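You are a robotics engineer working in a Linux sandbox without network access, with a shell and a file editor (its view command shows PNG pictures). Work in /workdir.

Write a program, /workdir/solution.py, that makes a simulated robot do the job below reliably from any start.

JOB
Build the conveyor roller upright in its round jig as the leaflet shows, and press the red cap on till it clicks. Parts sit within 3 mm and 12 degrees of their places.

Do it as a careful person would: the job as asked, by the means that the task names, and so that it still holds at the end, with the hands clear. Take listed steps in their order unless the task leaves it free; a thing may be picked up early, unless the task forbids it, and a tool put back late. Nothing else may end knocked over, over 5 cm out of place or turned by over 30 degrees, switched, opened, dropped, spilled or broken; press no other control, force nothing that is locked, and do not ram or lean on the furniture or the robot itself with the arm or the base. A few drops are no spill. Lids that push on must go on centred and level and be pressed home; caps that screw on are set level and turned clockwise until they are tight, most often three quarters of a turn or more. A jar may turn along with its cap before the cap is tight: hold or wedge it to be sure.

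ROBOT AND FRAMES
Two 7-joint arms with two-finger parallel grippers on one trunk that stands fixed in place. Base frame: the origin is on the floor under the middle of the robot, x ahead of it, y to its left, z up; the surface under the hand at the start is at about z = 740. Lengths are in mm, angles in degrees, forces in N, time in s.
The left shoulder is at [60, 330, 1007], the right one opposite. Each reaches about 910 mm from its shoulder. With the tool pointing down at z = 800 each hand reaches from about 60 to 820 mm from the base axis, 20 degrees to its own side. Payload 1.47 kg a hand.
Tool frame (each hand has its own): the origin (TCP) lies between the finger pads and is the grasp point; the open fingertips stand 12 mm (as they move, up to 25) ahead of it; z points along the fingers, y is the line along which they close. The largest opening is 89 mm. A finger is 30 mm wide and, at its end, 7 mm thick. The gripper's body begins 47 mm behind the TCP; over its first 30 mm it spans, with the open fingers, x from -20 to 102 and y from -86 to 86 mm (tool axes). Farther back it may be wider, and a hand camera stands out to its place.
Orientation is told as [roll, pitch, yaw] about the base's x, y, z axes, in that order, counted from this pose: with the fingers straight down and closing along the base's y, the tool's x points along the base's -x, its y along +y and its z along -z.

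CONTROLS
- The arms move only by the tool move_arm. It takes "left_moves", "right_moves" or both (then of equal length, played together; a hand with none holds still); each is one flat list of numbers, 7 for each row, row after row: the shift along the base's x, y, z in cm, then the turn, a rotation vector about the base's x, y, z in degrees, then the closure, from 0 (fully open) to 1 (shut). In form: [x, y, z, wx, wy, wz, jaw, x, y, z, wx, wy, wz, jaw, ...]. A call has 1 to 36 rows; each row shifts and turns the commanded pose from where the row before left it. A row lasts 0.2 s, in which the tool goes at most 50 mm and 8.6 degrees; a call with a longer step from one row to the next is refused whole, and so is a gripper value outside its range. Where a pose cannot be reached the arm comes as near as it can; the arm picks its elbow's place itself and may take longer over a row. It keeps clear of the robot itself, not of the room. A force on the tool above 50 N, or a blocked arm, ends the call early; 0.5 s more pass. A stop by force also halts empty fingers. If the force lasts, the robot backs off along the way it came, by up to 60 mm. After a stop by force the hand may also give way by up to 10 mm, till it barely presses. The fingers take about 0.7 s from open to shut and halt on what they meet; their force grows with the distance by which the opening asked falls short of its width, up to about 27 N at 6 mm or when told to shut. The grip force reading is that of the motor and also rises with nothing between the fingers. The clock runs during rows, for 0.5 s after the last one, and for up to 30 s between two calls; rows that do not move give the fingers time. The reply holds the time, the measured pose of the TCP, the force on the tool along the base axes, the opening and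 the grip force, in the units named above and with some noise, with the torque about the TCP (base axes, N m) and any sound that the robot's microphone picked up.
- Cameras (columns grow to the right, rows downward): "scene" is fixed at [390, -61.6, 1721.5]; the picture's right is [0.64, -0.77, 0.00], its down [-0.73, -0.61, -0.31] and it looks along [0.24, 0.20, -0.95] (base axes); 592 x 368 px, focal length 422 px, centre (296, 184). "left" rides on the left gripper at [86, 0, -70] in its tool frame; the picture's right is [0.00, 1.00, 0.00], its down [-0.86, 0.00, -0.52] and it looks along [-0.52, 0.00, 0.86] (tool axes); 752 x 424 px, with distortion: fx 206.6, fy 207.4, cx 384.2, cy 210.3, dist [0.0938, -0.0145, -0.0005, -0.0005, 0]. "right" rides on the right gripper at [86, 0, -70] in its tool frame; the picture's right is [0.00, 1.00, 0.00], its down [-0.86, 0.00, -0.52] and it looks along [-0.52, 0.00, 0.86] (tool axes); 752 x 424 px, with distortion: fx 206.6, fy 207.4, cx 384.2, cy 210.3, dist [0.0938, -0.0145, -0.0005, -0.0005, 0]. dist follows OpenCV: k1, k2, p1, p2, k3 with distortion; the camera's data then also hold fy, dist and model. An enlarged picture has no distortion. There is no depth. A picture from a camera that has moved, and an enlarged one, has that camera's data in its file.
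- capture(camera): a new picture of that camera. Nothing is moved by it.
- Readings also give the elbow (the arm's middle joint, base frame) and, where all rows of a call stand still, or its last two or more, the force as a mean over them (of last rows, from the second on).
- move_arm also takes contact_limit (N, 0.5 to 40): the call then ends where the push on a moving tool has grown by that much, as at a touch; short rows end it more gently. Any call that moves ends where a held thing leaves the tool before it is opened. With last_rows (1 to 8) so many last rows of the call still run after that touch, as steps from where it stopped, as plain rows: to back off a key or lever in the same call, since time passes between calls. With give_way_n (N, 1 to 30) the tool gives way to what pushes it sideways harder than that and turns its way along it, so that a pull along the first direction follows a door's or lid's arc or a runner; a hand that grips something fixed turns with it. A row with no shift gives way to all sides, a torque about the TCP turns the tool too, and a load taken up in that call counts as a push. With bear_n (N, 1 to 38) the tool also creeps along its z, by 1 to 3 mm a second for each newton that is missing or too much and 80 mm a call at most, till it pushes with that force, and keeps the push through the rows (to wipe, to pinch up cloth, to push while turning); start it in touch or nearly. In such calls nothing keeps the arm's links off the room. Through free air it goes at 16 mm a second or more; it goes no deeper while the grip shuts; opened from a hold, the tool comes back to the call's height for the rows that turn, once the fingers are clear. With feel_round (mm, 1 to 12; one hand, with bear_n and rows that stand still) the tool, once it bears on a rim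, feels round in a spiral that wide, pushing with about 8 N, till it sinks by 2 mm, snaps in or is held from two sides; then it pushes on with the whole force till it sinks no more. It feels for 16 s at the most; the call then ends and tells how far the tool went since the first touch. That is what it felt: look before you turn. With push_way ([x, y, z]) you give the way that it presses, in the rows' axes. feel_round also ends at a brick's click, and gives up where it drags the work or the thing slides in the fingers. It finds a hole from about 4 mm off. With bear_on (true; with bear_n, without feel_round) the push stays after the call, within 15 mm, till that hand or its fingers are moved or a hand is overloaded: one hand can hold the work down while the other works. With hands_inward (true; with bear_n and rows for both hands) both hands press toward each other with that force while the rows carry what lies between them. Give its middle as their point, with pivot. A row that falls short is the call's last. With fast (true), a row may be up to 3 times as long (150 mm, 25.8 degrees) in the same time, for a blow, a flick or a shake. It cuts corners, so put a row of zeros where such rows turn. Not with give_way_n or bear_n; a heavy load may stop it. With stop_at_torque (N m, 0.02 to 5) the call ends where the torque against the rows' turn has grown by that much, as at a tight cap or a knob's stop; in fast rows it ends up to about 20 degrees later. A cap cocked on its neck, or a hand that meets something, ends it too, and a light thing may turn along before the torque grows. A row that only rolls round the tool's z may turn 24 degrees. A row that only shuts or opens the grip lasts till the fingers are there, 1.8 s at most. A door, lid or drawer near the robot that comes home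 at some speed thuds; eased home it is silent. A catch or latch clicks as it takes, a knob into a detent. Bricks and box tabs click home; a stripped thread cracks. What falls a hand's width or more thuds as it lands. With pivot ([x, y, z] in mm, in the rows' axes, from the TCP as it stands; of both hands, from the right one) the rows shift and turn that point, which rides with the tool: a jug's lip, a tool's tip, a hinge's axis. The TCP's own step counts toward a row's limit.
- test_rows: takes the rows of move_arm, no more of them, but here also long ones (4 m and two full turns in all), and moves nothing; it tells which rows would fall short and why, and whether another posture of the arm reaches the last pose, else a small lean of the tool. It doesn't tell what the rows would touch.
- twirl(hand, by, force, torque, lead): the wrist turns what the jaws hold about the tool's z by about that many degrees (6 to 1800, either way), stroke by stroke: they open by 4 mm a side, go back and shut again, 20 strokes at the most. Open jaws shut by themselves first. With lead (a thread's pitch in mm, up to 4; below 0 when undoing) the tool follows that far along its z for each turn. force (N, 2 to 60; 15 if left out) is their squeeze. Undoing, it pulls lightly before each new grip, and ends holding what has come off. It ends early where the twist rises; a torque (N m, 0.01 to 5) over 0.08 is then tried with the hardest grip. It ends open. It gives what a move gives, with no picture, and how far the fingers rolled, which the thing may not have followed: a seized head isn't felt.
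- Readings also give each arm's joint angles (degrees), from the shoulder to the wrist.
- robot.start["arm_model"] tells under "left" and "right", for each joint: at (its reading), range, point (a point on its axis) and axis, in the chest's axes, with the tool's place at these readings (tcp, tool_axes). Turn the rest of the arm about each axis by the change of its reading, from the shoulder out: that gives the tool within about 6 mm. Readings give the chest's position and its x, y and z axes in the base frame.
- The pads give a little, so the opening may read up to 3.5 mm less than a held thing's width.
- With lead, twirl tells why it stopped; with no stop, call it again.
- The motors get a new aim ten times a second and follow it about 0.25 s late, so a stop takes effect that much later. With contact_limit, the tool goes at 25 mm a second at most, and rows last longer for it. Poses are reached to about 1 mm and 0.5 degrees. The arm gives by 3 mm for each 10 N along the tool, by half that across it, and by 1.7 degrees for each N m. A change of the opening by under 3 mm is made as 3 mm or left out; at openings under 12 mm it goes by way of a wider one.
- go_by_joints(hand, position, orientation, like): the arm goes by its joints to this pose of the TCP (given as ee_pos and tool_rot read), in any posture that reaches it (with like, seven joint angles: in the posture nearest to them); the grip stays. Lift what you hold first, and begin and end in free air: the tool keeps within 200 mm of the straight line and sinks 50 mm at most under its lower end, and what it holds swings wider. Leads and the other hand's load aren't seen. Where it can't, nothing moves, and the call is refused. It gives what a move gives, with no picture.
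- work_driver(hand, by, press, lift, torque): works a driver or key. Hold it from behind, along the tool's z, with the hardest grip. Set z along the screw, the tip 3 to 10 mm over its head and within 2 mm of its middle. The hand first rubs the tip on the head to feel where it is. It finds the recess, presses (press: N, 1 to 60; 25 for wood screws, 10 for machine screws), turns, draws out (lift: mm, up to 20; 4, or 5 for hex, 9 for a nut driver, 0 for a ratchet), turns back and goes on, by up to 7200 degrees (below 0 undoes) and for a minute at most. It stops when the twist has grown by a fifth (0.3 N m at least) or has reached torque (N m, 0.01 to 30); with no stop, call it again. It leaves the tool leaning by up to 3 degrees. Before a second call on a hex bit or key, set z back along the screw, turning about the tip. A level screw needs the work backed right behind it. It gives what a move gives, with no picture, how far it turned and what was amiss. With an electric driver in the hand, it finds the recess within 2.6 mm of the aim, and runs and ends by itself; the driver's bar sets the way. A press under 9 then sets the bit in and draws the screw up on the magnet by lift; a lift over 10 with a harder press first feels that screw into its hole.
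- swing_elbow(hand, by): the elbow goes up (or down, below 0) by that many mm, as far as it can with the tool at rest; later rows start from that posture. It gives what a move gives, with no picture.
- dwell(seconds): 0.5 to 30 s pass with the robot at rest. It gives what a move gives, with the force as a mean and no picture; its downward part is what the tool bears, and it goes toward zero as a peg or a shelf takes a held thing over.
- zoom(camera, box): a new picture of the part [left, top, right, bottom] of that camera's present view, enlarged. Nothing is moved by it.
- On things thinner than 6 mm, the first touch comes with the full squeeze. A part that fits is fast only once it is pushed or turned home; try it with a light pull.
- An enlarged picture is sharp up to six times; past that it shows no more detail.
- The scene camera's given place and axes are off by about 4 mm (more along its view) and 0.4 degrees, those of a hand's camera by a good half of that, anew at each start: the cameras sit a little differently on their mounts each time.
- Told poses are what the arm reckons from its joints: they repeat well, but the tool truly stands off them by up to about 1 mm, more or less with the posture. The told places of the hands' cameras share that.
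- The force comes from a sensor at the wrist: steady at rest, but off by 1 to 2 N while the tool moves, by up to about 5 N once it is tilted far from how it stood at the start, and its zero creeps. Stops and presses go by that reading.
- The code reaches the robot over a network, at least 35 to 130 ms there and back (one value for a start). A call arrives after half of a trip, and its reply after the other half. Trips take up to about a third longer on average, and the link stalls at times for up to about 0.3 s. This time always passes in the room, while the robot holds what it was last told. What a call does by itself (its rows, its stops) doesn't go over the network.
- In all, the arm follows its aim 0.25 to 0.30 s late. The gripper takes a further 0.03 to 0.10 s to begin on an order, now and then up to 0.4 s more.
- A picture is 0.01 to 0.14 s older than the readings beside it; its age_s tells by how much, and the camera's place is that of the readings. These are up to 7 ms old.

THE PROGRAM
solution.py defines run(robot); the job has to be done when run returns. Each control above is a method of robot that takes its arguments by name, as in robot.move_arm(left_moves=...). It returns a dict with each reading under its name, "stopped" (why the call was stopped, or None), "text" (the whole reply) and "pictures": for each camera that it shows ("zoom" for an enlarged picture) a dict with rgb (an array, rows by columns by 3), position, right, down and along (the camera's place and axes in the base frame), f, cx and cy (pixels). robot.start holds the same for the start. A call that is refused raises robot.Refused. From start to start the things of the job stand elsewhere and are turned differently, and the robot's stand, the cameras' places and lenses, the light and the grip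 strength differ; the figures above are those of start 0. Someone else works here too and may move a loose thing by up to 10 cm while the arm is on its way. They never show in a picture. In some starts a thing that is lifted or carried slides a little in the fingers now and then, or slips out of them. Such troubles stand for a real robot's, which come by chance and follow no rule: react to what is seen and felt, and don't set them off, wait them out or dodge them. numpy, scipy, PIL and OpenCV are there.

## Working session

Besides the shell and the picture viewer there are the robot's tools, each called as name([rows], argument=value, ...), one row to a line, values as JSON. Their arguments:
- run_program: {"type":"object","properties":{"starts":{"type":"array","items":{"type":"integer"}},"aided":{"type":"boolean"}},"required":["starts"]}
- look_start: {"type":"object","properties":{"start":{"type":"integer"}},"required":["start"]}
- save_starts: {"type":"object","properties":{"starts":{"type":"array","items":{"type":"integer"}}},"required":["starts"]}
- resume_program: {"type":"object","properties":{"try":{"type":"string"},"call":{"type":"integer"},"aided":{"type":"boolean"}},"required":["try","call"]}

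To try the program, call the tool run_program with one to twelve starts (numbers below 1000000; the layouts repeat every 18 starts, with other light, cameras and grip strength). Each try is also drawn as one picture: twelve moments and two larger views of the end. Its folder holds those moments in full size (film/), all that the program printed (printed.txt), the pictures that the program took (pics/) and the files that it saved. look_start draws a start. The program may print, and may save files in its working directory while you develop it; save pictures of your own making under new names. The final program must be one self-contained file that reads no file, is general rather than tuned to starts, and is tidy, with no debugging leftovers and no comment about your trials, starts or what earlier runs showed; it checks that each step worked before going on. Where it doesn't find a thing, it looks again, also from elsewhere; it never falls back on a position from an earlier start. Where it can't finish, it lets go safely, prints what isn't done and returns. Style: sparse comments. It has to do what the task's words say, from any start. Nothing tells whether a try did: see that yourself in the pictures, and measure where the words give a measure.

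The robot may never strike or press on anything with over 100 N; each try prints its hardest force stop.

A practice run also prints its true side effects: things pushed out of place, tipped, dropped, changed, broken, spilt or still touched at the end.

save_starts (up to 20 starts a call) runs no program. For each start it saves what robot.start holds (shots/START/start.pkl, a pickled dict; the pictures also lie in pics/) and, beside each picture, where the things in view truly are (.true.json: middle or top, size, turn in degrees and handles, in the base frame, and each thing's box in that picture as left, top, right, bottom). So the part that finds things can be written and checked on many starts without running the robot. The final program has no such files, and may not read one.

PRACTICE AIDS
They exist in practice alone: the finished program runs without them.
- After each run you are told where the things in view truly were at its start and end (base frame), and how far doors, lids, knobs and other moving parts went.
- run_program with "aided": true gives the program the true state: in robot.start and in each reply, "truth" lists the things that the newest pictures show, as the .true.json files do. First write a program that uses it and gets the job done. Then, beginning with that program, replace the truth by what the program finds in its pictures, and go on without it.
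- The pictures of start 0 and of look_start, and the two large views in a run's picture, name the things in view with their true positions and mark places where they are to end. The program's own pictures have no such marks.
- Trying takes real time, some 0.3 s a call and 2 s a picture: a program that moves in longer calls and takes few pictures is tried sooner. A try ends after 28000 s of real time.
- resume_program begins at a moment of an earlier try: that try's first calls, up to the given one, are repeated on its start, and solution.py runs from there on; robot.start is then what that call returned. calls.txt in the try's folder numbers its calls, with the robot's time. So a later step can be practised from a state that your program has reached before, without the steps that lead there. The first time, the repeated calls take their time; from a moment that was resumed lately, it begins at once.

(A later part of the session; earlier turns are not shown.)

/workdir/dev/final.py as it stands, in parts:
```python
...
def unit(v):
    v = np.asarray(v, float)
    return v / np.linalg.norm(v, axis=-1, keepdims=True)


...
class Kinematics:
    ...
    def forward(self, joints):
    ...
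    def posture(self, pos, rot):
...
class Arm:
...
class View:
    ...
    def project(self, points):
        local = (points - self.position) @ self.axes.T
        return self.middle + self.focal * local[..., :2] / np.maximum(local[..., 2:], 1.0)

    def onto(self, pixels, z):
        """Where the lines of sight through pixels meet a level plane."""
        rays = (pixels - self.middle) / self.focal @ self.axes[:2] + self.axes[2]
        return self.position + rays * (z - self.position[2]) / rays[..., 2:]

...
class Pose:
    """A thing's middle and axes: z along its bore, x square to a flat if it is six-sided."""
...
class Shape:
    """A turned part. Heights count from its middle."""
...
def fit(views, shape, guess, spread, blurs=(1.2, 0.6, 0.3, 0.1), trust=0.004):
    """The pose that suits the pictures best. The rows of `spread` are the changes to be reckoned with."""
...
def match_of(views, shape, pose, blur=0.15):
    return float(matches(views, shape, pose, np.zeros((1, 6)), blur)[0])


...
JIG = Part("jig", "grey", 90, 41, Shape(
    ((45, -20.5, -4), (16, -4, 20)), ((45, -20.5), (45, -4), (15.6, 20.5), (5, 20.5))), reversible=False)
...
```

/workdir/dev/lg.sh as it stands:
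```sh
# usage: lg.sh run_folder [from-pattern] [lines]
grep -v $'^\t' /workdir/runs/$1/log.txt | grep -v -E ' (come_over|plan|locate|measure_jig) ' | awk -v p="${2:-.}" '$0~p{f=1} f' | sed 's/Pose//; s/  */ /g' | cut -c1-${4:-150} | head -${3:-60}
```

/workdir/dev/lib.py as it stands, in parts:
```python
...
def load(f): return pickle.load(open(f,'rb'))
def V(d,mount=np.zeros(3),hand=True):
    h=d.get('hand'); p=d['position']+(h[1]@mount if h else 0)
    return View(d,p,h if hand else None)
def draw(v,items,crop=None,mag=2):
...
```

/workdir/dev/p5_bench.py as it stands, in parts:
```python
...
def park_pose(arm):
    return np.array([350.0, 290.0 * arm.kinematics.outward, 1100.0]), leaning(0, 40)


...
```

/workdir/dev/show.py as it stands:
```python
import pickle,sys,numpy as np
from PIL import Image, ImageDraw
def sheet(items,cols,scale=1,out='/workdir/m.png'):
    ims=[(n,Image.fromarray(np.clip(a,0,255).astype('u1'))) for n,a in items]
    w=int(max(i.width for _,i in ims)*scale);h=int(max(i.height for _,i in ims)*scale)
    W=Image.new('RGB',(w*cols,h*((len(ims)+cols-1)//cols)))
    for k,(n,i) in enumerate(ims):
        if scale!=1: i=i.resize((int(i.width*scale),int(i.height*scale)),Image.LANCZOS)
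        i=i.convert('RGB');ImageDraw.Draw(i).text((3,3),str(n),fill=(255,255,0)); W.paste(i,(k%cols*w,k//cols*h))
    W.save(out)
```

```bash
cd /workdir; cat dev/lib.py; ls runs | tail -20; ls runs/017_start6; cat runs/017_start6/log.txt | head -20; head -20 runs/017_start6/calls.txt | cut -c1-400; cat runs/017_start6/printed.txt | head
```

```text
import glob,pickle,time
for _f in sorted(glob.glob('/workdir/dev/p[0-9]*.py')): exec(compile(open(_f).read(),_f,'exec'))
from show import sheet
np.set_printoptions(suppress=True,precision=2,linewidth=170)
def load(f): return pickle.load(open(f,'rb'))
def V(d,mount=np.zeros(3),hand=True):
    h=d.get('hand'); p=d['position']+(h[1]@mount if h else 0)
    return View(d,p,h if hand else None)
def draw(v,items,crop=None,mag=2):
    im=cv2.resize(v.rgb,None,fx=mag,fy=mag,interpolation=cv2.INTER_CUBIC).clip(0,255).astype('u1')
    for shape,pose in items:
        e=shape.outline((v.position-pose.middle)@pose.rot)[:,0]@pose.rot.T+pose.middle
        for p in v.project(e[v.shows(e)]): cv2.circle(im,tuple(np.round(((p+.5)*mag-.5)*8).astype(int)),8,(255,0,255),-1,cv2.LINE_AA,3)
    if crop:
        c=(v.project(items[0][1].middle)+.5)*mag; r=crop*v.scale(items[0][1].middle)*mag
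        im=cv2.resize(cv2.getRectSubPix(im,(int(2*r),int(2*r)),tuple(map(float,c))),(300,300),interpolation=cv2.INTER_AREA)
    return im
011_start1
011_start4
011_start5
012_start1
012_start2
012_start21
012_start25
012_start4
012_start5
013_start0
014_start0
015_start0
015_start3
015_start6
016_start0
016_start2
017_start1
017_start3
017_start4
017_start6
calls.txt
film
film.png
log.txt
pics
printed.txt
solution.py
views.pkl
   4.2    3     #3 left [440.8, 262.3, 1072.8] F [0.2, 0.0, -0.1] w 88.8 stopped (left hand): the arm was blocked; the commanded pose is now th the left upper arm leant on something, up to 20 N
   4.2    3  free_hands
   5.3    4      #4 left [440.8, 261.7, 1101.4] F [-0.1, 0.1, 0.1] w 88.8 None the left upper arm leant on something, up to 8 N
  20.7   15   come_over left [598.5, 158.9, 974.9] R
  26.4   20  calibrate ->  [[-0.3, 1.8, 2.4], [0.0, 0.0, 0.0]]
  26.4   20   come_over right [598.5, -181.1, 974.9] R
  36.1   27   come_over right [638.5, -101.1, 974.9] R
  40.8   32   come_over right [608.5, -241.1, 974.9] R
  47.2   37  calibrate ->  [[-0.3, 1.8, 2.4], [-0.2, 0.5, -1.2]]
  47.2   37  survey
  47.2   37   come_over left [463.9, 158.9, 1097.3] R
  57.3   44   come_over right [463.9, -181.1, 1097.3] R
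  67.1   53   come_over right [625.7, 36.8, 924.4] R
  71.3   57   measure_jig ->  Pose([665.0, 53.3, 762.0] tilt 0.0@0 spin 0.0 m 0.79) v8
  71.3   75   take_stock ->  board [473.6, -363.6] [778.1, 339.6] 741.5
		shaft Pose([550.2, -8.5, 759.9] tilt 90.8@-91 spin 55.3 m 0.38)
		black wheel Pose([675.1, 176.1, 748.9] tilt 3.2@-1 spin 0.0 m 0.43)
		black wheel Pose([550.9, 259.2, 748.8] tilt 4.7@74 spin 59.9 m 0.41)
		black wheel Pose([492.8, -44.9, 748.7] tilt 4.9@87 spin 60.0 m 0.40)
		white spacer Pose([719.8, -96.9, 760.1] tilt 0.6@105 spin 0.0 m 0.68)
1 1.1 s move_arm
2 1.9 s move_arm
3 4.2 s go_by_joints
4 5.3 s move_arm
5 6.2 s move_arm
6 7.2 s move_arm
7 8.1 s move_arm
8 9.2 s move_arm
9 10.1 s move_arm
10 12.9 s go_by_joints
11 14.0 s move_arm
12 15.1 s move_arm
13 15.9 s move_arm
14 19.6 s go_by_joints
15 20.7 s move_arm
16 20.8 s zoom
17 20.9 s zoom
18 22.0 s move_arm
19 22.9 s move_arm
20 25.1 s go_by_joints
Setback: the left arm was stopped: stopped (left hand): the arm was blocked; the commanded pose is now the measured one.
Setback: the shaft does not go into the jig.
Setback: the fingers met something beside the shaft.
Setback: the fingers met something beside the shaft.
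Setback: the fingers met something beside the shaft.
Setback: the fingers met something beside the shaft.
Setback: the fingers met something beside the shaft.
Setback: the fingers met something beside the shaft.
Setback: the fingers met something beside the shaft.
Setback: the fingers met something beside the shaft.
```

```bash
cd /workdir; head -40 runs/017_start3/log.txt | cut -c1-200; cat dev/t13.py
```

```text
  13.3   11   come_over left [644.0, 163.2, 974.9] R
  18.9   16  calibrate ->  [[-0.2, 2.7, 2.7], [0.0, 0.0, 0.0]]
  18.9   16   come_over right [644.0, -176.8, 974.9] R
  28.9   24  calibrate ->  [[-0.2, 2.7, 2.7], [2.7, 0.2, 0.7]]
  28.9   24  survey
  28.9   24   come_over left [509.4, 163.2, 1097.3] R
  38.3   31   come_over right [509.4, -176.8, 1097.3] R
  47.1   39   come_over right [666.5, 26.6, 902.6] R
  51.2   42   measure_jig ->  Pose([698.5, 46.2, 761.2] tilt 0.0@0 spin 0.0 m 0.75) v6
  51.2   60   take_stock ->  board [523.2, -359.6] [826.5, 341.9] 740.7
		shaft Pose([599.2, -13.4, 756.5] tilt 91.0@89 spin 5.6 m 0.33)
		black wheel Pose([651.9, 168.4, 748.1] tilt 7.6@-108 spin 59.8 m 0.45)
		black wheel Pose([685.8, 290.8, 747.6] tilt 4.4@-129 spin 59.9 m 0.41)
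		black wheel Pose([563.8, 248.7, 747.9] tilt 2.5@81 spin 60.0 m 0.33)
		white spacer Pose([698.7, -32.9, 759.0] tilt 8.5@50 spin 59.7 m 0.56)
		blue spacer Pose([792.7, -256.4, 752.2] tilt 2.1@-175 spin 60.0 m 0.82)
		orange gear Pose([569.8, -205.3, 748.4] tilt 2.4@-119 spin 60.0 m 0.12)
		yellow bush Pose([576.8, -311.5, 747.4] tilt 13.3@96 spin 0.1 m 0.78)
		red cap Pose([782.2, -128.1, 747.8] tilt 0.9@30 spin 60.0 m 0.64)
  51.2   61  add shaft False
  51.2   61   approach shaft Pose([599.2, -13.4, 756.5] tilt 91.0@89 spin 5.6 m 0.33)
  51.2   61    plan -> Reach(right [599.0, -13.0, 770.0] az 89 lean -12 cost 75) 
  51.2   61    come_over right [599.2, -13.1, 769.8] R
  69.5   79    locate -> Pose([599.4, -10.4, 766.5] tilt 89.7@-90 spin 39.4 m 0.57) 
  69.5   79    plan -> Reach(left [599.0, -11.0, 780.0] az 270 lean -12 cost 84) 
  69.5   79    come_over left [599.4, -10.8, 779.8] R
  82.0   88   approach -> [Pose([599.4, -10.4, 766.5] tilt 89.7@-90 spin 39.4 m 0.57), Reach(left [599.0, -11.0, 780.0] az 270 lean -12 cost 84)] 
  82.0   88   pick shaft Pose([599.4, -10.4, 766.5] tilt 89.7@-90 spin 39.4 m 0.57) Reach(left [599.0, -11.0, 780.0] az 270 lean -12 cost 84)
  84.5   91    refine -> Pose([600.0, -11.3, 767.0] tilt 89.6@-90 spin 3.4 m 0.69) 
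  97.3  102   pick -> Pose([600.0, -11.3, 767.0] tilt 89.6@-90 spin 3.4 m 0.69) 
  97.3  104    look_in_hand -> view9 held [2.6, -0.1, 14.4] lean 77.7 roll -0.0 m 0.58 w 11.2
  97.3  104   way_on -> Reach(left [685.0, 51.0, 843.0] az 340 lean 78 cost 6) 
  97.3  104   stand_shaft Reach(left [685.0, 51.0, 843.0] az 340 lean 78 cost 6)
 102.7  110    measure_jig ->  Pose([701.0, 42.9, 761.2] tilt 0.0@0 spin 0.0 m 0.49) v10
 102.7  112    look_in_hand -> view11 held [2.7, -0.1, 14.0] lean 77.7 roll -0.0 m 0.49 w 11.2
 110.4  121    look_in_hand -> view12 held [2.7, -0.0, 13.4] lean 77.8 roll 0.0 m 0.48 w 11.2
 117.1  130    look_in_hand -> view13 held [2.5, -0.0, 13.4] lean 78.2 roll 0.0 m 0.49 w 11.2
 127.5  142    look_in_hand -> view14 held [2.6, -0.0, 13.6] lean 78.2 roll 0.0 m 0.49 w 11.2
 135.3  153    look_in_hand -> view15 held [3.6, -0.0, 13.3] lean 78.2 roll -0.0 m 0.50 w 11.2
 142.0  162    look_in_hand -> view16 held [2.5, -0.0, 13.7] lean 78.2 roll -0.0 m 0.47 w 11.2
from lib import *
import sys
vs=load('../runs/017_start1/views.pkl')
for k,d in enumerate(vs[:14]):
    t=[x for x in d['truth'] or [] if 'shaft' in x['name']]
    if k>6: print(k,d['hand'][0],d['hand'][2],t)
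```

```bash
cd /workdir/dev; cat > t14.py <<'E'
from lib import *
ims=[]
for run,k in (('017_start3',6),('017_start6',8),('017_start1',None),('017_start4',None),('016_start0',None)):
    vs=load(f'../runs/{run}/views.pkl')
    if k is None:
        import re
        k=int(re.search(r'measure_jig .* v(\d+)',open(f'../runs/{run}/log.txt').read()).group(1))
    d=vs[k]; v=V(d)
    t=[x for x in d['truth'] if 'jig' in x['name']][0]
    print(run,k,t['centre'],v.position)
    c=np.array(t['centre'],float)
    p=fit([v],JIG.shape,Pose(c),[1,1,1,0,0,0],blurs=(0.3,0.1)); print(' from truth',p.middle,p.match)
    ray=unit(c-v.position)
    for dz in (-8,-6,-4,-2,0,2,4):
        g=Pose(v.onto(v.project(p.middle),c[2]+dz))
        q=fit([v],JIG.shape,g,[.5,.5,0,0,0,0],blurs=(0.3,0.1)); print('  ',dz,q.middle,round(q.match,3), round(match_of([v],JIG.shape,q,0.5),3))
    ims.append((run,draw(v,[(JIG.shape,p)],60,2)))
sheet(ims,3,1.5)
E
python3 t14.py
```

```text
017_start3 6 [698.0, 46.0, 766.0] [ 674.4    30.69 1036.55]
 from truth [698.01  45.87 767.03] 0.7492128809849192
   -8 [698.7   46.69 758.  ] 0.461 0.625
   -6 [698.62  46.32 760.  ] 0.686 0.755
   -4 [698.47  46.21 762.  ] 0.726 0.817
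   -2 [698.28  46.09 764.  ] 0.628 0.829
   0 [698.09  45.91 766.  ] 0.705 0.809
   2 [697.93  45.81 768.  ] 0.716 0.755
   4 [697.65  45.66 770.  ] 0.517 0.662
017_start6 8 [664.0, 53.0, 766.0] [ 630.93   39.4  1036.37]
 from truth [664.96  53.3  762.36] 0.7867302915352357
   -8 [665.97  53.52 758.  ] 0.467 0.62
   -6 [665.26  53.41 760.  ] 0.662 0.772
   -4 [665.    53.31 762.  ] 0.793 0.845
   -2 [664.86  53.18 764.  ] 0.69 0.859
   0 [664.48  53.06 766.  ] 0.669 0.839
   2 [664.22  52.97 768.  ] 0.737 0.794
   4 [663.96  52.87 770.  ] 0.616 0.716
017_start1 6 [639.0, -45.0, 766.0] [ 609.33  -59.62 1040.76]
 from truth [639.33 -44.64 767.13] 0.7510263759260793
   -8 [640.28 -44.15 758.  ] 0.536 0.709
   -6 [640.21 -44.19 760.  ] 0.749 0.805
   -4 [639.95 -44.28 762.  ] 0.766 0.854
   -2 [639.54 -44.52 764.  ] 0.675 0.846
   0 [639.38 -44.56 766.  ] 0.715 0.834
   2 [639.25 -44.67 768.  ] 0.735 0.783
   4 [638.95 -44.84 770.  ] 0.579 0.703
017_start4 6 [649.0, -244.0, 766.0] [ 622.21 -252.79 1031.65]
 from truth [ 649.08 -243.72  766.75] 0.7949519792765122
   -8 [ 650.15 -243.39  758.  ] 0.527 0.715
   -6 [ 649.82 -243.45  760.  ] 0.742 0.833
   -4 [ 649.62 -243.53  762.  ] 0.763 0.892
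   -2 [ 649.19 -243.7   764.  ] 0.71 0.901
   0 [ 649.1  -243.72  766.  ] 0.776 0.895
   2 [ 648.98 -243.74  768.  ] 0.76 0.837
   4 [ 648.72 -243.87  770.  ] 0.57 0.734
016_start0 6 [709.0, 32.0, 766.0] [ 676.01    3.45 1034.9 ]
 from truth [709.78  31.86 767.45] 0.7724940219536737
   -8 [710.67  32.75 758.  ] 0.488 0.652
   -6 [710.76  32.7  760.  ] 0.684 0.773
   -4 [710.56  32.54 762.  ] 0.736 0.835
   -2 [710.09  32.24 764.  ] 0.642 0.843
   0 [709.93  32.   766.  ] 0.705 0.843
   2 [709.72  31.79 768.  ] 0.768 0.808
   4 [709.36  31.54 770.  ] 0.623 0.736
```

View /workdir/m.png

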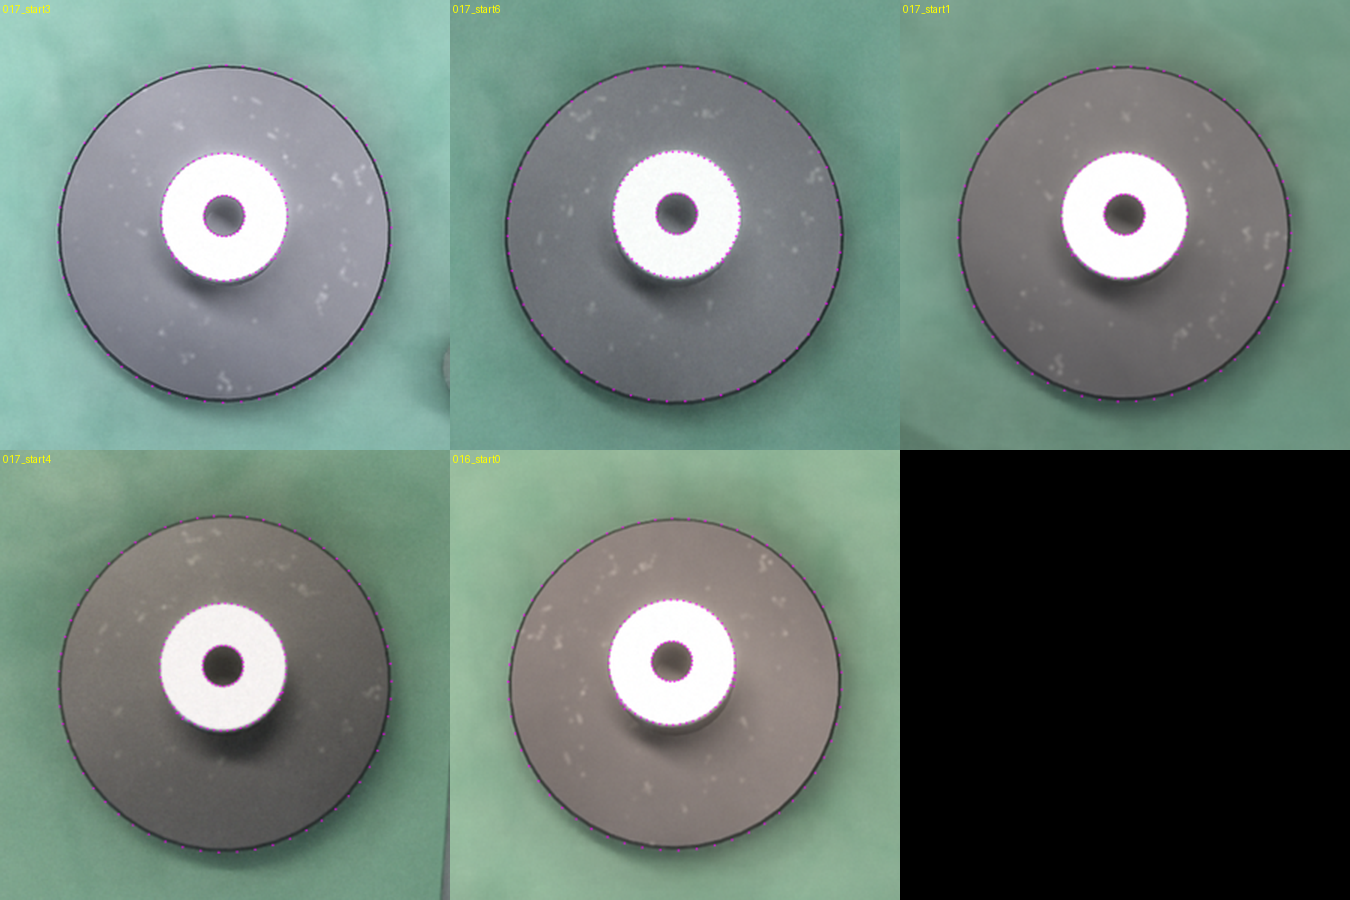

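```bash
cd /workdir/dev; cat > t15.py <<'E'
from lib import *
import re,os
views=[]
for run in sorted(glob.glob('../runs/01[4-7]_start*')):
    m=re.search(r'measure_jig .* v(\d+)',open(f'{run}/log.txt').read())
    if not m: continue
    d=load(f'{run}/views.pkl')[int(m.group(1))]
    t=[x for x in d['truth'] or [] if 'jig' in x['name']]
    if t: views.append((run,V(d),np.array([*t[0]['centre'][:2],766.5])))
for run,v,c in views:
    out=[]
    p=fit([v],Shape((),((15.6,20.5),(5,20.5))),Pose(c),[1,1,0,0,0,0],blurs=(0.3,0.1))
    for z,rs in ((20.5,np.arange(4,6.5,.05)),(20.5,np.arange(14.5,17,.05)),(-3.5,np.arange(43,46.5,.05))):
        m=np.array([match_of([v],Shape((),((r,z),)),p,0.05) for r in rs])
        pk=[i for i in range(1,len(m)-1) if m[i]>=m[i-1] and m[i]>m[i+1] and m[i]>0.3]
        out.append([(round(rs[i],2),round(m[i],2)) for i in pk])
    print(run[-10:],p.middle-c,*[' '.join(f'{a}:{b}' for a,b in o)+' |' for o in out])
E
python3 t15.py; cd ..; python3 - <<'E'
import pickle
for s in range(8):
    d=pickle.load(open(f'shots/{s}/start.pkl','rb'))
    print(s,d['left_ee_pos'],d['left_joint angles'],d['left_elbow'],d['right_ee_pos'],d['right_elbow'])
E
```

```text
014_start0 [ 0.81 -0.13  0.  ] 5.05:0.87 | 15.55:0.87 | 44.05:0.8 45.05:0.75 |
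015_start0 [ 0.86 -0.02  0.  ] 5.05:0.87 | 15.6:0.86 | 44.05:0.79 45.1:0.71 |
015_start3 [0.14 0.15 0.  ] 5.05:0.87 | 15.55:0.82 | 44.0:0.82 45.05:0.65 |
015_start6 [ 0.65 -0.09  0.  ] 5.05:0.88 | 15.55:0.87 | 44.05:0.81 45.2:0.61 |
016_start0 [ 0.86 -0.07  0.  ] 5.05:0.85 | 15.6:0.86 | 44.0:0.79 45.15:0.68 |
016_start2 [ 0.68 -1.12  0.  ] 5.05:0.87 | 15.55:0.88 | 44.1:0.74 45.2:0.59 |
017_start1 [0.34 0.38 0.  ] 5.05:0.87 | 15.5:0.88 | 44.0:0.8 45.1:0.63 |
017_start3 [ 0.07 -0.12  0.  ] 5.05:0.83 | 15.5:0.82 | 44.0:0.81 45.05:0.69 |
017_start4 [0.06 0.27 0.  ] 4.95:0.87 | 15.55:0.9 | 43.95:0.76 45.05:0.65 |
017_start6 [0.41 0.03 0.  ] 5.05:0.87 | 15.55:0.88 | 44.1:0.83 45.25:0.61 |
0 [453.9, 281.8, 1021.9] [67.2, -26.8, -50.4, 123.2, -21.0, 75.7, -154.5] [57.8, 439.9, 1283.9] [477.5, -117.5, 1010.2] [98.9, -309.0, 1300.9]
1 [440.9, 139.2, 1045.7] [44.5, -10.7, -16.3, 114.9, -3.0, 75.5, -150.8] [67.0, 344.1, 1303.9] [410.9, -213.1, 1063.5] [71.1, -468.1, 1270.9]
2 [372.7, 274.6, 1078.4] [42.2, -34.9, -22.9, 127.0, -12.9, 85.8, -156.0] [-21.1, 431.0, 1274.9] [451.5, -101.7, 1054.1] [81.9, -314.9, 1304.0]
3 [397.9, 236.2, 1073.7] [49.8, -28.5, -26.3, 123.1, -12.3, 83.0, -152.2] [14.1, 419.9, 1287.0] [379.3, -97.3, 1088.1] [44.9, -360.0, 1303.1]
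4 [438.8, 147.6, 1049.4] [40.4, -11.8, -13.2, 115.5, -2.8, 76.0, -151.9] [59.9, 345.1, 1304.0] [431.2, -167.5, 1007.6] [90.1, -421.0, 1289.1]
5 [488.9, 318.8, 995.4] [71.7, -21.3, -62.4, 121.1, -20.0, 70.3, -162.0] [77.9, 424.2, 1289.0] [544.1, -87.0, 1012.0] [173.8, -299.0, 1280.0]
6 [505.0, 271.9, 1006.8] [77.4, -13.7, -64.5, 116.0, -13.1, 70.4, -161.9] [96.1, 386.8, 1297.1] [430.9, -169.5, 1057.7] [91.1, -426.9, 1287.0]
7 [403.8, 226.7, 1080.6] [36.3, -24.3, -15.5, 120.9, -6.3, 82.7, -157.0] [9.0, 385.1, 1295.1] [436.9, -153.7, 1023.1] [92.0, -404.0, 1293.9]
```

View /workdir/runs/017_start6/film.png

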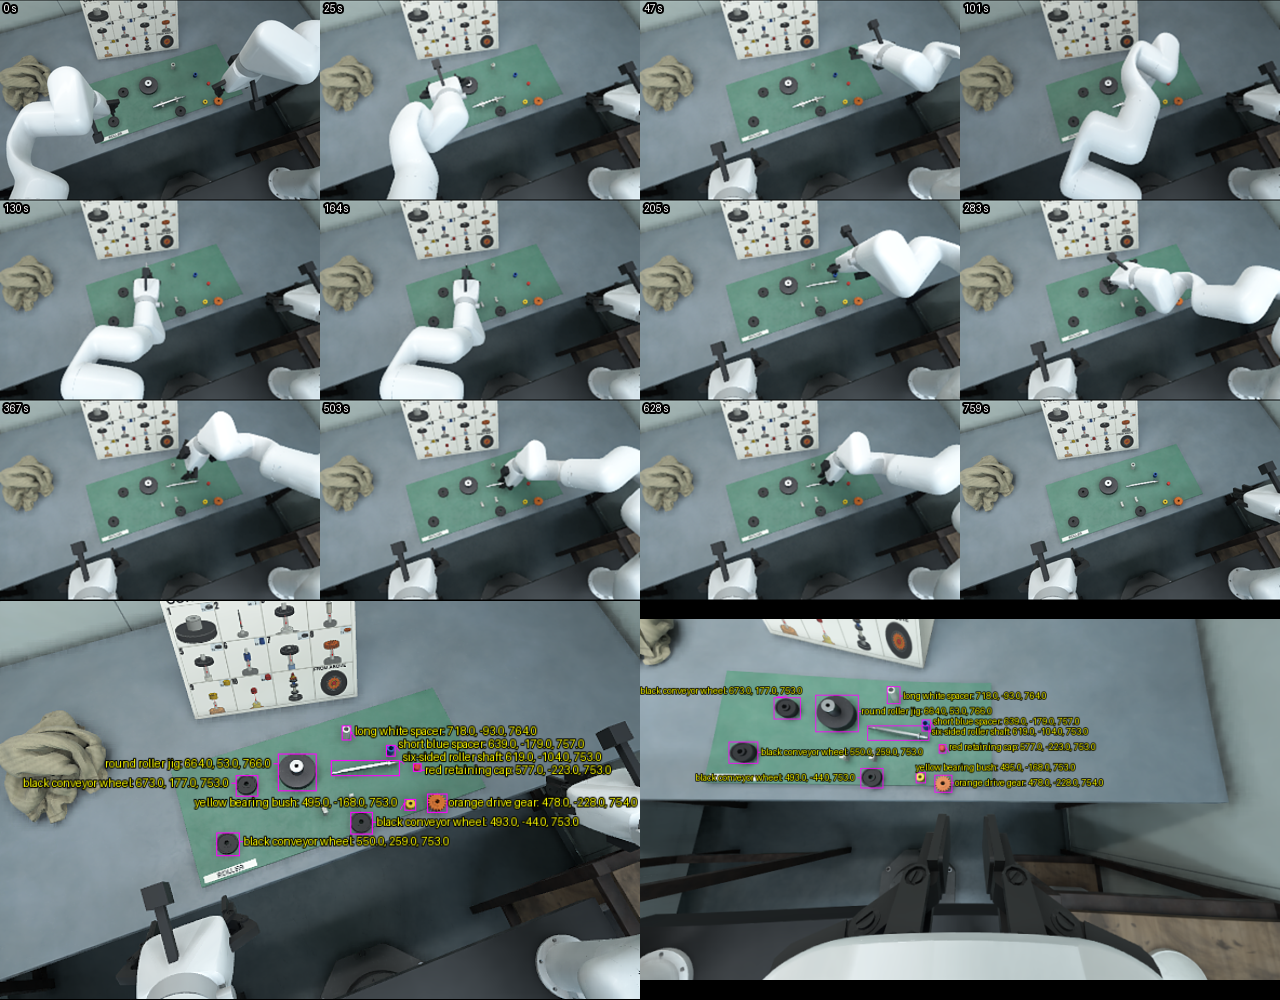

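```bash
cd /workdir/dev; cat > t16.py <<'E'
from lib import *
class R: pass
for s in (0,2,5,6):
    r=R(); r.start=load(f'../shots/{s}/start.pkl')
    a=Arm(r,'left'); k=a.kinematics
    pos,rot=park_pose(a)
    j,c=k.posture(pos,rot)
    print(s,a.joints,j,c)
    for q in np.linspace(a.joints,j,7):
        at,ax,pts,_=k.forward(q); print('   tcp',at.round(),'elbow',pts[3].round(),'wrist',pts[5].round())
print(k.limits)
E
python3 t16.py; ls ../shots/6 ../shots/6/pics; grep -c leant ../runs/01[4-7]*/log.txt
```

```text
0 [  67.2  -26.8  -50.4  123.2  -21.    75.7 -154.5] [ -0.43 -72.48   8.46 159.05   5.99  53.26   3.24] 8.878976698935473
   tcp [ 454.  282. 1022.] elbow [  58.  440. 1283.] wrist [ 386.  315. 1268.]
   tcp [ 431.  274. 1043.] elbow [  14.  459. 1271.] wrist [ 343.  337. 1277.]
   tcp [ 409.  269. 1068.] elbow [ -37.  464. 1255.] wrist [ 294.  350. 1285.]
   tcp [ 386.  268. 1091.] elbow [ -89.  451. 1234.] wrist [ 243.  350. 1289.]
   tcp [ 368.  268. 1105.] elbow [-139.  422. 1209.] wrist [ 195.  339. 1283.]
   tcp [ 355.  274. 1108.] elbow [-178.  377. 1179.] wrist [ 157.  318. 1267.]
   tcp [ 350.  290. 1100.] elbow [-204.  320. 1144.] wrist [ 133.  294. 1240.]
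2 [  42.2  -34.9  -22.9  127.   -12.9   85.8 -156. ] [ -0.44 -72.49   8.47 159.06   6.01  53.27   3.24] 8.893401172235093
   tcp [ 373.  274. 1078.] elbow [ -21.  431. 1275.] wrist [ 303.  306. 1325.]
   tcp [ 364.  270. 1086.] elbow [ -58.  432. 1260.] wrist [ 268.  317. 1321.]
   tcp [ 356.  267. 1093.] elbow [ -94.  425. 1243.] wrist [ 233.  321. 1314.]
   tcp [ 351.  266. 1099.] elbow [-129.  409. 1222.] wrist [ 201.  320. 1302.]
   tcp [ 348.  269. 1102.] elbow [-160.  386. 1199.] wrist [ 172.  313. 1286.]
   tcp [ 348.  276. 1102.] elbow [-186.  356. 1173.] wrist [ 149.  304. 1265.]
   tcp [ 350.  290. 1100.] elbow [-204.  320. 1144.] wrist [ 133.  294. 1240.]
5 [  71.7  -21.3  -62.4  121.1  -20.    70.3 -162. ] [ -0.44 -72.5    8.44 159.15   5.99  53.19   3.21] 8.855815773969084
   tcp [488. 319. 995.] elbow [  78.  424. 1289.] wrist [ 416.  342. 1242.]
   tcp [ 463.  300. 1017.] elbow [  36.  451. 1278.] wrist [ 374.  361. 1252.]
   tcp [ 435.  287. 1050.] elbow [ -17.  463. 1262.] wrist [ 322.  371. 1266.]
   tcp [ 407.  279. 1082.] elbow [ -74.  455. 1242.] wrist [ 264.  369. 1278.]
   tcp [ 380.  275. 1103.] elbow [-129.  428. 1215.] wrist [ 208.  353. 1279.]
   tcp [ 360.  277. 1109.] elbow [-175.  381. 1183.] wrist [ 162.  326. 1267.]
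   tcp [ 350.  290. 1100.] elbow [-204.  320. 1145.] wrist [ 133.  294. 1240.]
6 [  77.4  -13.7  -64.5  116.   -13.1   70.4 -161.9] [ -0.42 -72.45   8.48 159.08   6.    53.2    3.25] 8.89966868051022
   tcp [ 505.  272. 1007.] elbow [  96.  387. 1297.] wrist [ 432.  296. 1254.]
   tcp [ 476.  264. 1020.] elbow [  60.  427. 1289.] wrist [ 395.  329. 1256.]
   tcp [ 447.  259. 1050.] elbow [   7.  451. 1274.] wrist [ 344.  351. 1268.]
   tcp [ 415.  259. 1082.] elbow [ -55.  453. 1253.] wrist [ 282.  358. 1280.]
   tcp [ 385.  262. 1105.] elbow [-117.  431. 1224.] wrist [ 219.  349. 1283.]
   tcp [ 362.  270. 1111.] elbow [-170.  385. 1188.] wrist [ 166.  325. 1270.]
   tcp [ 350.  290. 1100.] elbow [-204.  321. 1145.] wrist [ 133.  294. 1240.]
[[-175. -116. -175.   -3. -175.  -95. -175.]
 [ 175.  118.  175.  181.  175.  178.  175.]]
../shots/6:
pics
start.pkl

../shots/6/pics:
000_left.json
000_left.png
000_left.true.json
000_right.json
000_right.png
000_right.true.json
000_scene.json
000_scene.png
000_scene.true.json
../runs/014_start0/log.txt:0
../runs/015_start0/log.txt:0
../runs/015_start3/log.txt:0
../runs/015_start6/log.txt:0
../runs/016_start0/log.txt:0
../runs/016_start2/log.txt:0
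../runs/017_start1/log.txt:0
../runs/017_start3/log.txt:0
../runs/017_start4/log.txt:0
../runs/017_start6/log.txt:2
```

```bash
cd /workdir/dev; sh lg.sh 017_start3 stand_shaft 30 170; echo; sh lg.sh 017_start4 stand_shaft 30 170; echo;  sh lg.sh 017_start6 stand_shaft 24 170
```

```text
 97.3 104 stand_shaft Reach(left [685.0, 51.0, 843.0] az 340 lean 78 cost 6)
 102.7 112 look_in_hand -> view11 held [2.7, -0.1, 14.0] lean 77.7 roll -0.0 m 0.49 w 11.2
 110.4 121 look_in_hand -> view12 held [2.7, -0.0, 13.4] lean 77.8 roll 0.0 m 0.48 w 11.2
 117.1 130 look_in_hand -> view13 held [2.5, -0.0, 13.4] lean 78.2 roll 0.0 m 0.49 w 11.2
 127.5 142 look_in_hand -> view14 held [2.6, -0.0, 13.6] lean 78.2 roll 0.0 m 0.49 w 11.2
 135.3 153 look_in_hand -> view15 held [3.6, -0.0, 13.3] lean 78.2 roll -0.0 m 0.50 w 11.2
 142.0 162 look_in_hand -> view16 held [2.5, -0.0, 13.7] lean 78.2 roll -0.0 m 0.47 w 11.2
 150.2 173 look_in_hand -> view17 held [3.7, -0.0, 13.1] lean 78.2 roll -0.0 m 0.49 w 11.2
 156.8 179 stand_shaft !! Setback('the shaft does not go into the jig')
 156.8 179 add !! Setback('the shaft does not go into the jig')
 156.8 179 free_hands
 156.8 179 put_aside
 156.8 179 way_down -> Reach(left [568.0, 101.0, 769.0] az 270 lean -12 cost 61) 
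 170.3 195 put_aside -> ([567.7, 100.5, 746.4] tilt 90.0@-90 spin 0.0 m 0.49) 
 170.3 195 survey
 180.5 216 take_stock -> board [523.3, -361.1] [826.0, 342.7] 740.7
 180.5 216 add shaft True
 200.6 232 approach shaft ([569.6, 112.4, 737.1] tilt 88.9@-90 spin 46.3 m 0.41)
 217.5 251 approach -> [([569.8, 101.5, 757.4] tilt 91.3@-90 spin 3.9 m 0.45), Reach(left [570.0, 98.0, 772.0] az 270 lean -22 cost 68)] 
 217.5 251 pick shaft ([569.8, 101.5, 757.4] tilt 91.3@-90 spin 3.9 m 0.45) Reach(left [570.0, 98.0, 772.0] az 270 lean -22 cost 68)
 220.2 255 refine -> ([570.0, 96.8, 754.7] tilt 90.3@-90 spin 0.6 m 0.38) 
 227.7 262 pick !! Setback('the fingers met something beside the shaft')
 227.7 262 add !! Setback('the fingers met something beside the shaft')
 227.7 262 free_hands
 230.6 265 survey
 239.2 285 take_stock -> board [523.1, -358.9] [826.2, 341.1] 740.7
 239.2 285 add shaft True
 259.0 299 approach shaft ([567.7, 100.4, 754.8] tilt 88.2@90 spin 4.4 m 0.47)
 276.7 317 approach -> [([567.1, 102.1, 751.9] tilt 91.9@-90 spin 53.8 m 0.50), Reach(left [567.0, 99.0, 771.0] az 270 lean -22 cost 69)] 
 276.7 317 pick shaft ([567.1, 102.1, 751.9] tilt 91.9@-90 spin 53.8 m 0.50) Reach(left [567.0, 99.0, 771.0] az 270 lean -22 cost 69)

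 99.2 112 stand_shaft Reach(left [638.0, -234.0, 843.0] az 320 lean 77 cost 10)
 104.2 120 look_in_hand -> view11 held [1.8, 0.1, 14.0] lean 77.9 roll -0.0 m 0.48 w 11.2
 111.7 129 look_in_hand -> view12 held [1.8, 0.1, 14.0] lean 77.9 roll -0.0 m 0.45 w 11.2
 121.9 141 look_in_hand -> view13 held [1.8, 0.0, 14.0] lean 77.9 roll -0.0 m 0.45 w 11.2
 131.1 153 look_in_hand -> view14 held [1.9, 0.0, 14.0] lean 77.9 roll -0.0 m 0.45 w 11.2
 137.9 162 look_in_hand -> view15 held [1.9, 0.0, 14.1] lean 77.9 roll -0.0 m 0.45 w 11.2
 146.0 171 look_in_hand -> view16 held [1.9, 0.0, 14.0] lean 77.9 roll -0.0 m 0.46 w 11.2
 156.2 182 look_in_hand -> view17 held [1.9, 0.0, 14.0] lean 77.9 roll -0.0 m 0.44 w 11.2
 165.4 191 stand_shaft !! Setback('the shaft does not go into the jig')
 165.4 191 add !! Setback('the shaft does not go into the jig')
 165.4 191 free_hands
 165.4 191 put_aside
 165.4 191 way_down -> Reach(left [645.0, 274.0, 769.0] az 310 lean -12 cost 41) 
 178.3 207 put_aside -> ([642.4, 274.7, 746.3] tilt 90.0@-50 spin 0.0 m 0.44) 
 178.3 207 survey
 188.2 232 take_stock -> board [573.9, -311.7] [878.5, 392.4] 740.5
 188.2 232 add shaft True
 209.5 246 approach shaft ([643.4, 271.7, 752.3] tilt 87.5@-52 spin 58.5 m 0.48)
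 226.4 265 approach -> [([652.8, 261.4, 752.6] tilt 94.7@130 spin 45.2 m 0.57), Reach(left [650.0, 265.0, 770.0] az 130 lean -22 cost 148)] 
 226.4 265 pick shaft ([652.8, 261.4, 752.6] tilt 94.7@130 spin 45.2 m 0.57) Reach(left [650.0, 265.0, 770.0] az 130 lean -22 cost 148)
 229.0 268 refine -> ([646.4, 266.8, 744.8] tilt 92.8@130 spin 48.8 m 0.40) 
 236.5 275 pick !! Setback('the fingers met something beside the shaft')
 236.5 275 add !! Setback('the fingers met something beside the shaft')
 236.5 275 free_hands
 239.3 277 survey
 249.3 300 take_stock -> board [574.1, -309.9] [879.3, 390.5] 740.5
 249.3 300 add shaft True
 269.5 313 approach shaft ([640.4, 274.2, 756.4] tilt 89.5@130 spin 38.5 m 0.35)
 286.6 329 approach -> [([637.7, 279.1, 759.3] tilt 91.0@-50 spin 48.6 m 0.55), Reach(left [640.0, 277.0, 774.0] az 310 lean -22 cost 57)] 
 286.6 329 pick shaft ([637.7, 279.1, 759.3] tilt 91.0@-50 spin 48.6 m 0.55) Reach(left [640.0, 277.0, 774.0] az 310 lean -22 cost 57)

 115.6 116 stand_shaft Reach(left [651.0, 59.0, 848.0] az 340 lean 68 cost 7)
 120.7 123 look_in_hand -> view13 held [1.4, 0.2, 15.3] lean 68.2 roll 0.0 m 0.53 w 11.5
 128.5 133 look_in_hand -> view14 held [1.3, 0.1, 15.4] lean 68.2 roll 0.0 m 0.46 w 11.5
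 136.6 143 look_in_hand -> view15 held [1.3, 0.2, 15.4] lean 68.2 roll 0.0 m 0.46 w 11.5
 142.4 151 look_in_hand -> view16 held [1.4, 0.2, 15.6] lean 68.2 roll 0.0 m 0.46 w 11.5
 153.3 164 look_in_hand -> view17 held [1.4, 0.1, 15.3] lean 68.2 roll 0.0 m 0.47 w 11.5
 164.3 176 look_in_hand -> view18 held [1.5, 0.2, 15.0] lean 68.2 roll 0.0 m 0.46 w 11.5
 170.1 184 look_in_hand -> view19 held [1.4, 0.2, 15.2] lean 68.2 roll 0.0 m 0.46 w 11.5
 177.0 191 stand_shaft !! Setback('the shaft does not go into the jig')
 177.0 191 add !! Setback('the shaft does not go into the jig')
 177.0 191 free_hands
 177.0 191 put_aside
 177.0 191 way_down -> Reach(left [619.0, -99.0, 771.0] az 80 lean -22 cost 113) 
 196.2 214 put_aside -> ([618.9, -103.6, 747.3] tilt 90.0@80 spin 0.0 m 0.46) 
 196.2 214 survey
 206.1 239 take_stock -> board [472.6, -363.5] [778.1, 341.0] 741.5
 206.1 239 add shaft True
 228.1 255 approach shaft ([616.9, -98.9, 763.2] tilt 90.9@81 spin 55.0 m 0.42)
 243.5 271 approach -> [([622.0, -85.1, 767.0] tilt 99.2@-100 spin 56.0 m 0.63), Reach(right [621.0, -89.0, 782.0] az 260 lean -22 cost 124)] 
 243.5 271 pick shaft ([622.0, -85.1, 767.0] tilt 99.2@-100 spin 56.0 m 0.63) Reach(right [621.0, -89.0, 782.0] az 260 lean -22 cost 124)
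 246.1 274 refine -> ([616.9, -98.1, 745.3] tilt 96.6@-100 spin 31.9 m 0.38) 
 254.2 282 pick !! Setback('the fingers met something beside the shaft')
 254.2 282 add !! Setback('the fingers met something beside the shaft')
 254.2 282 free_hands
```

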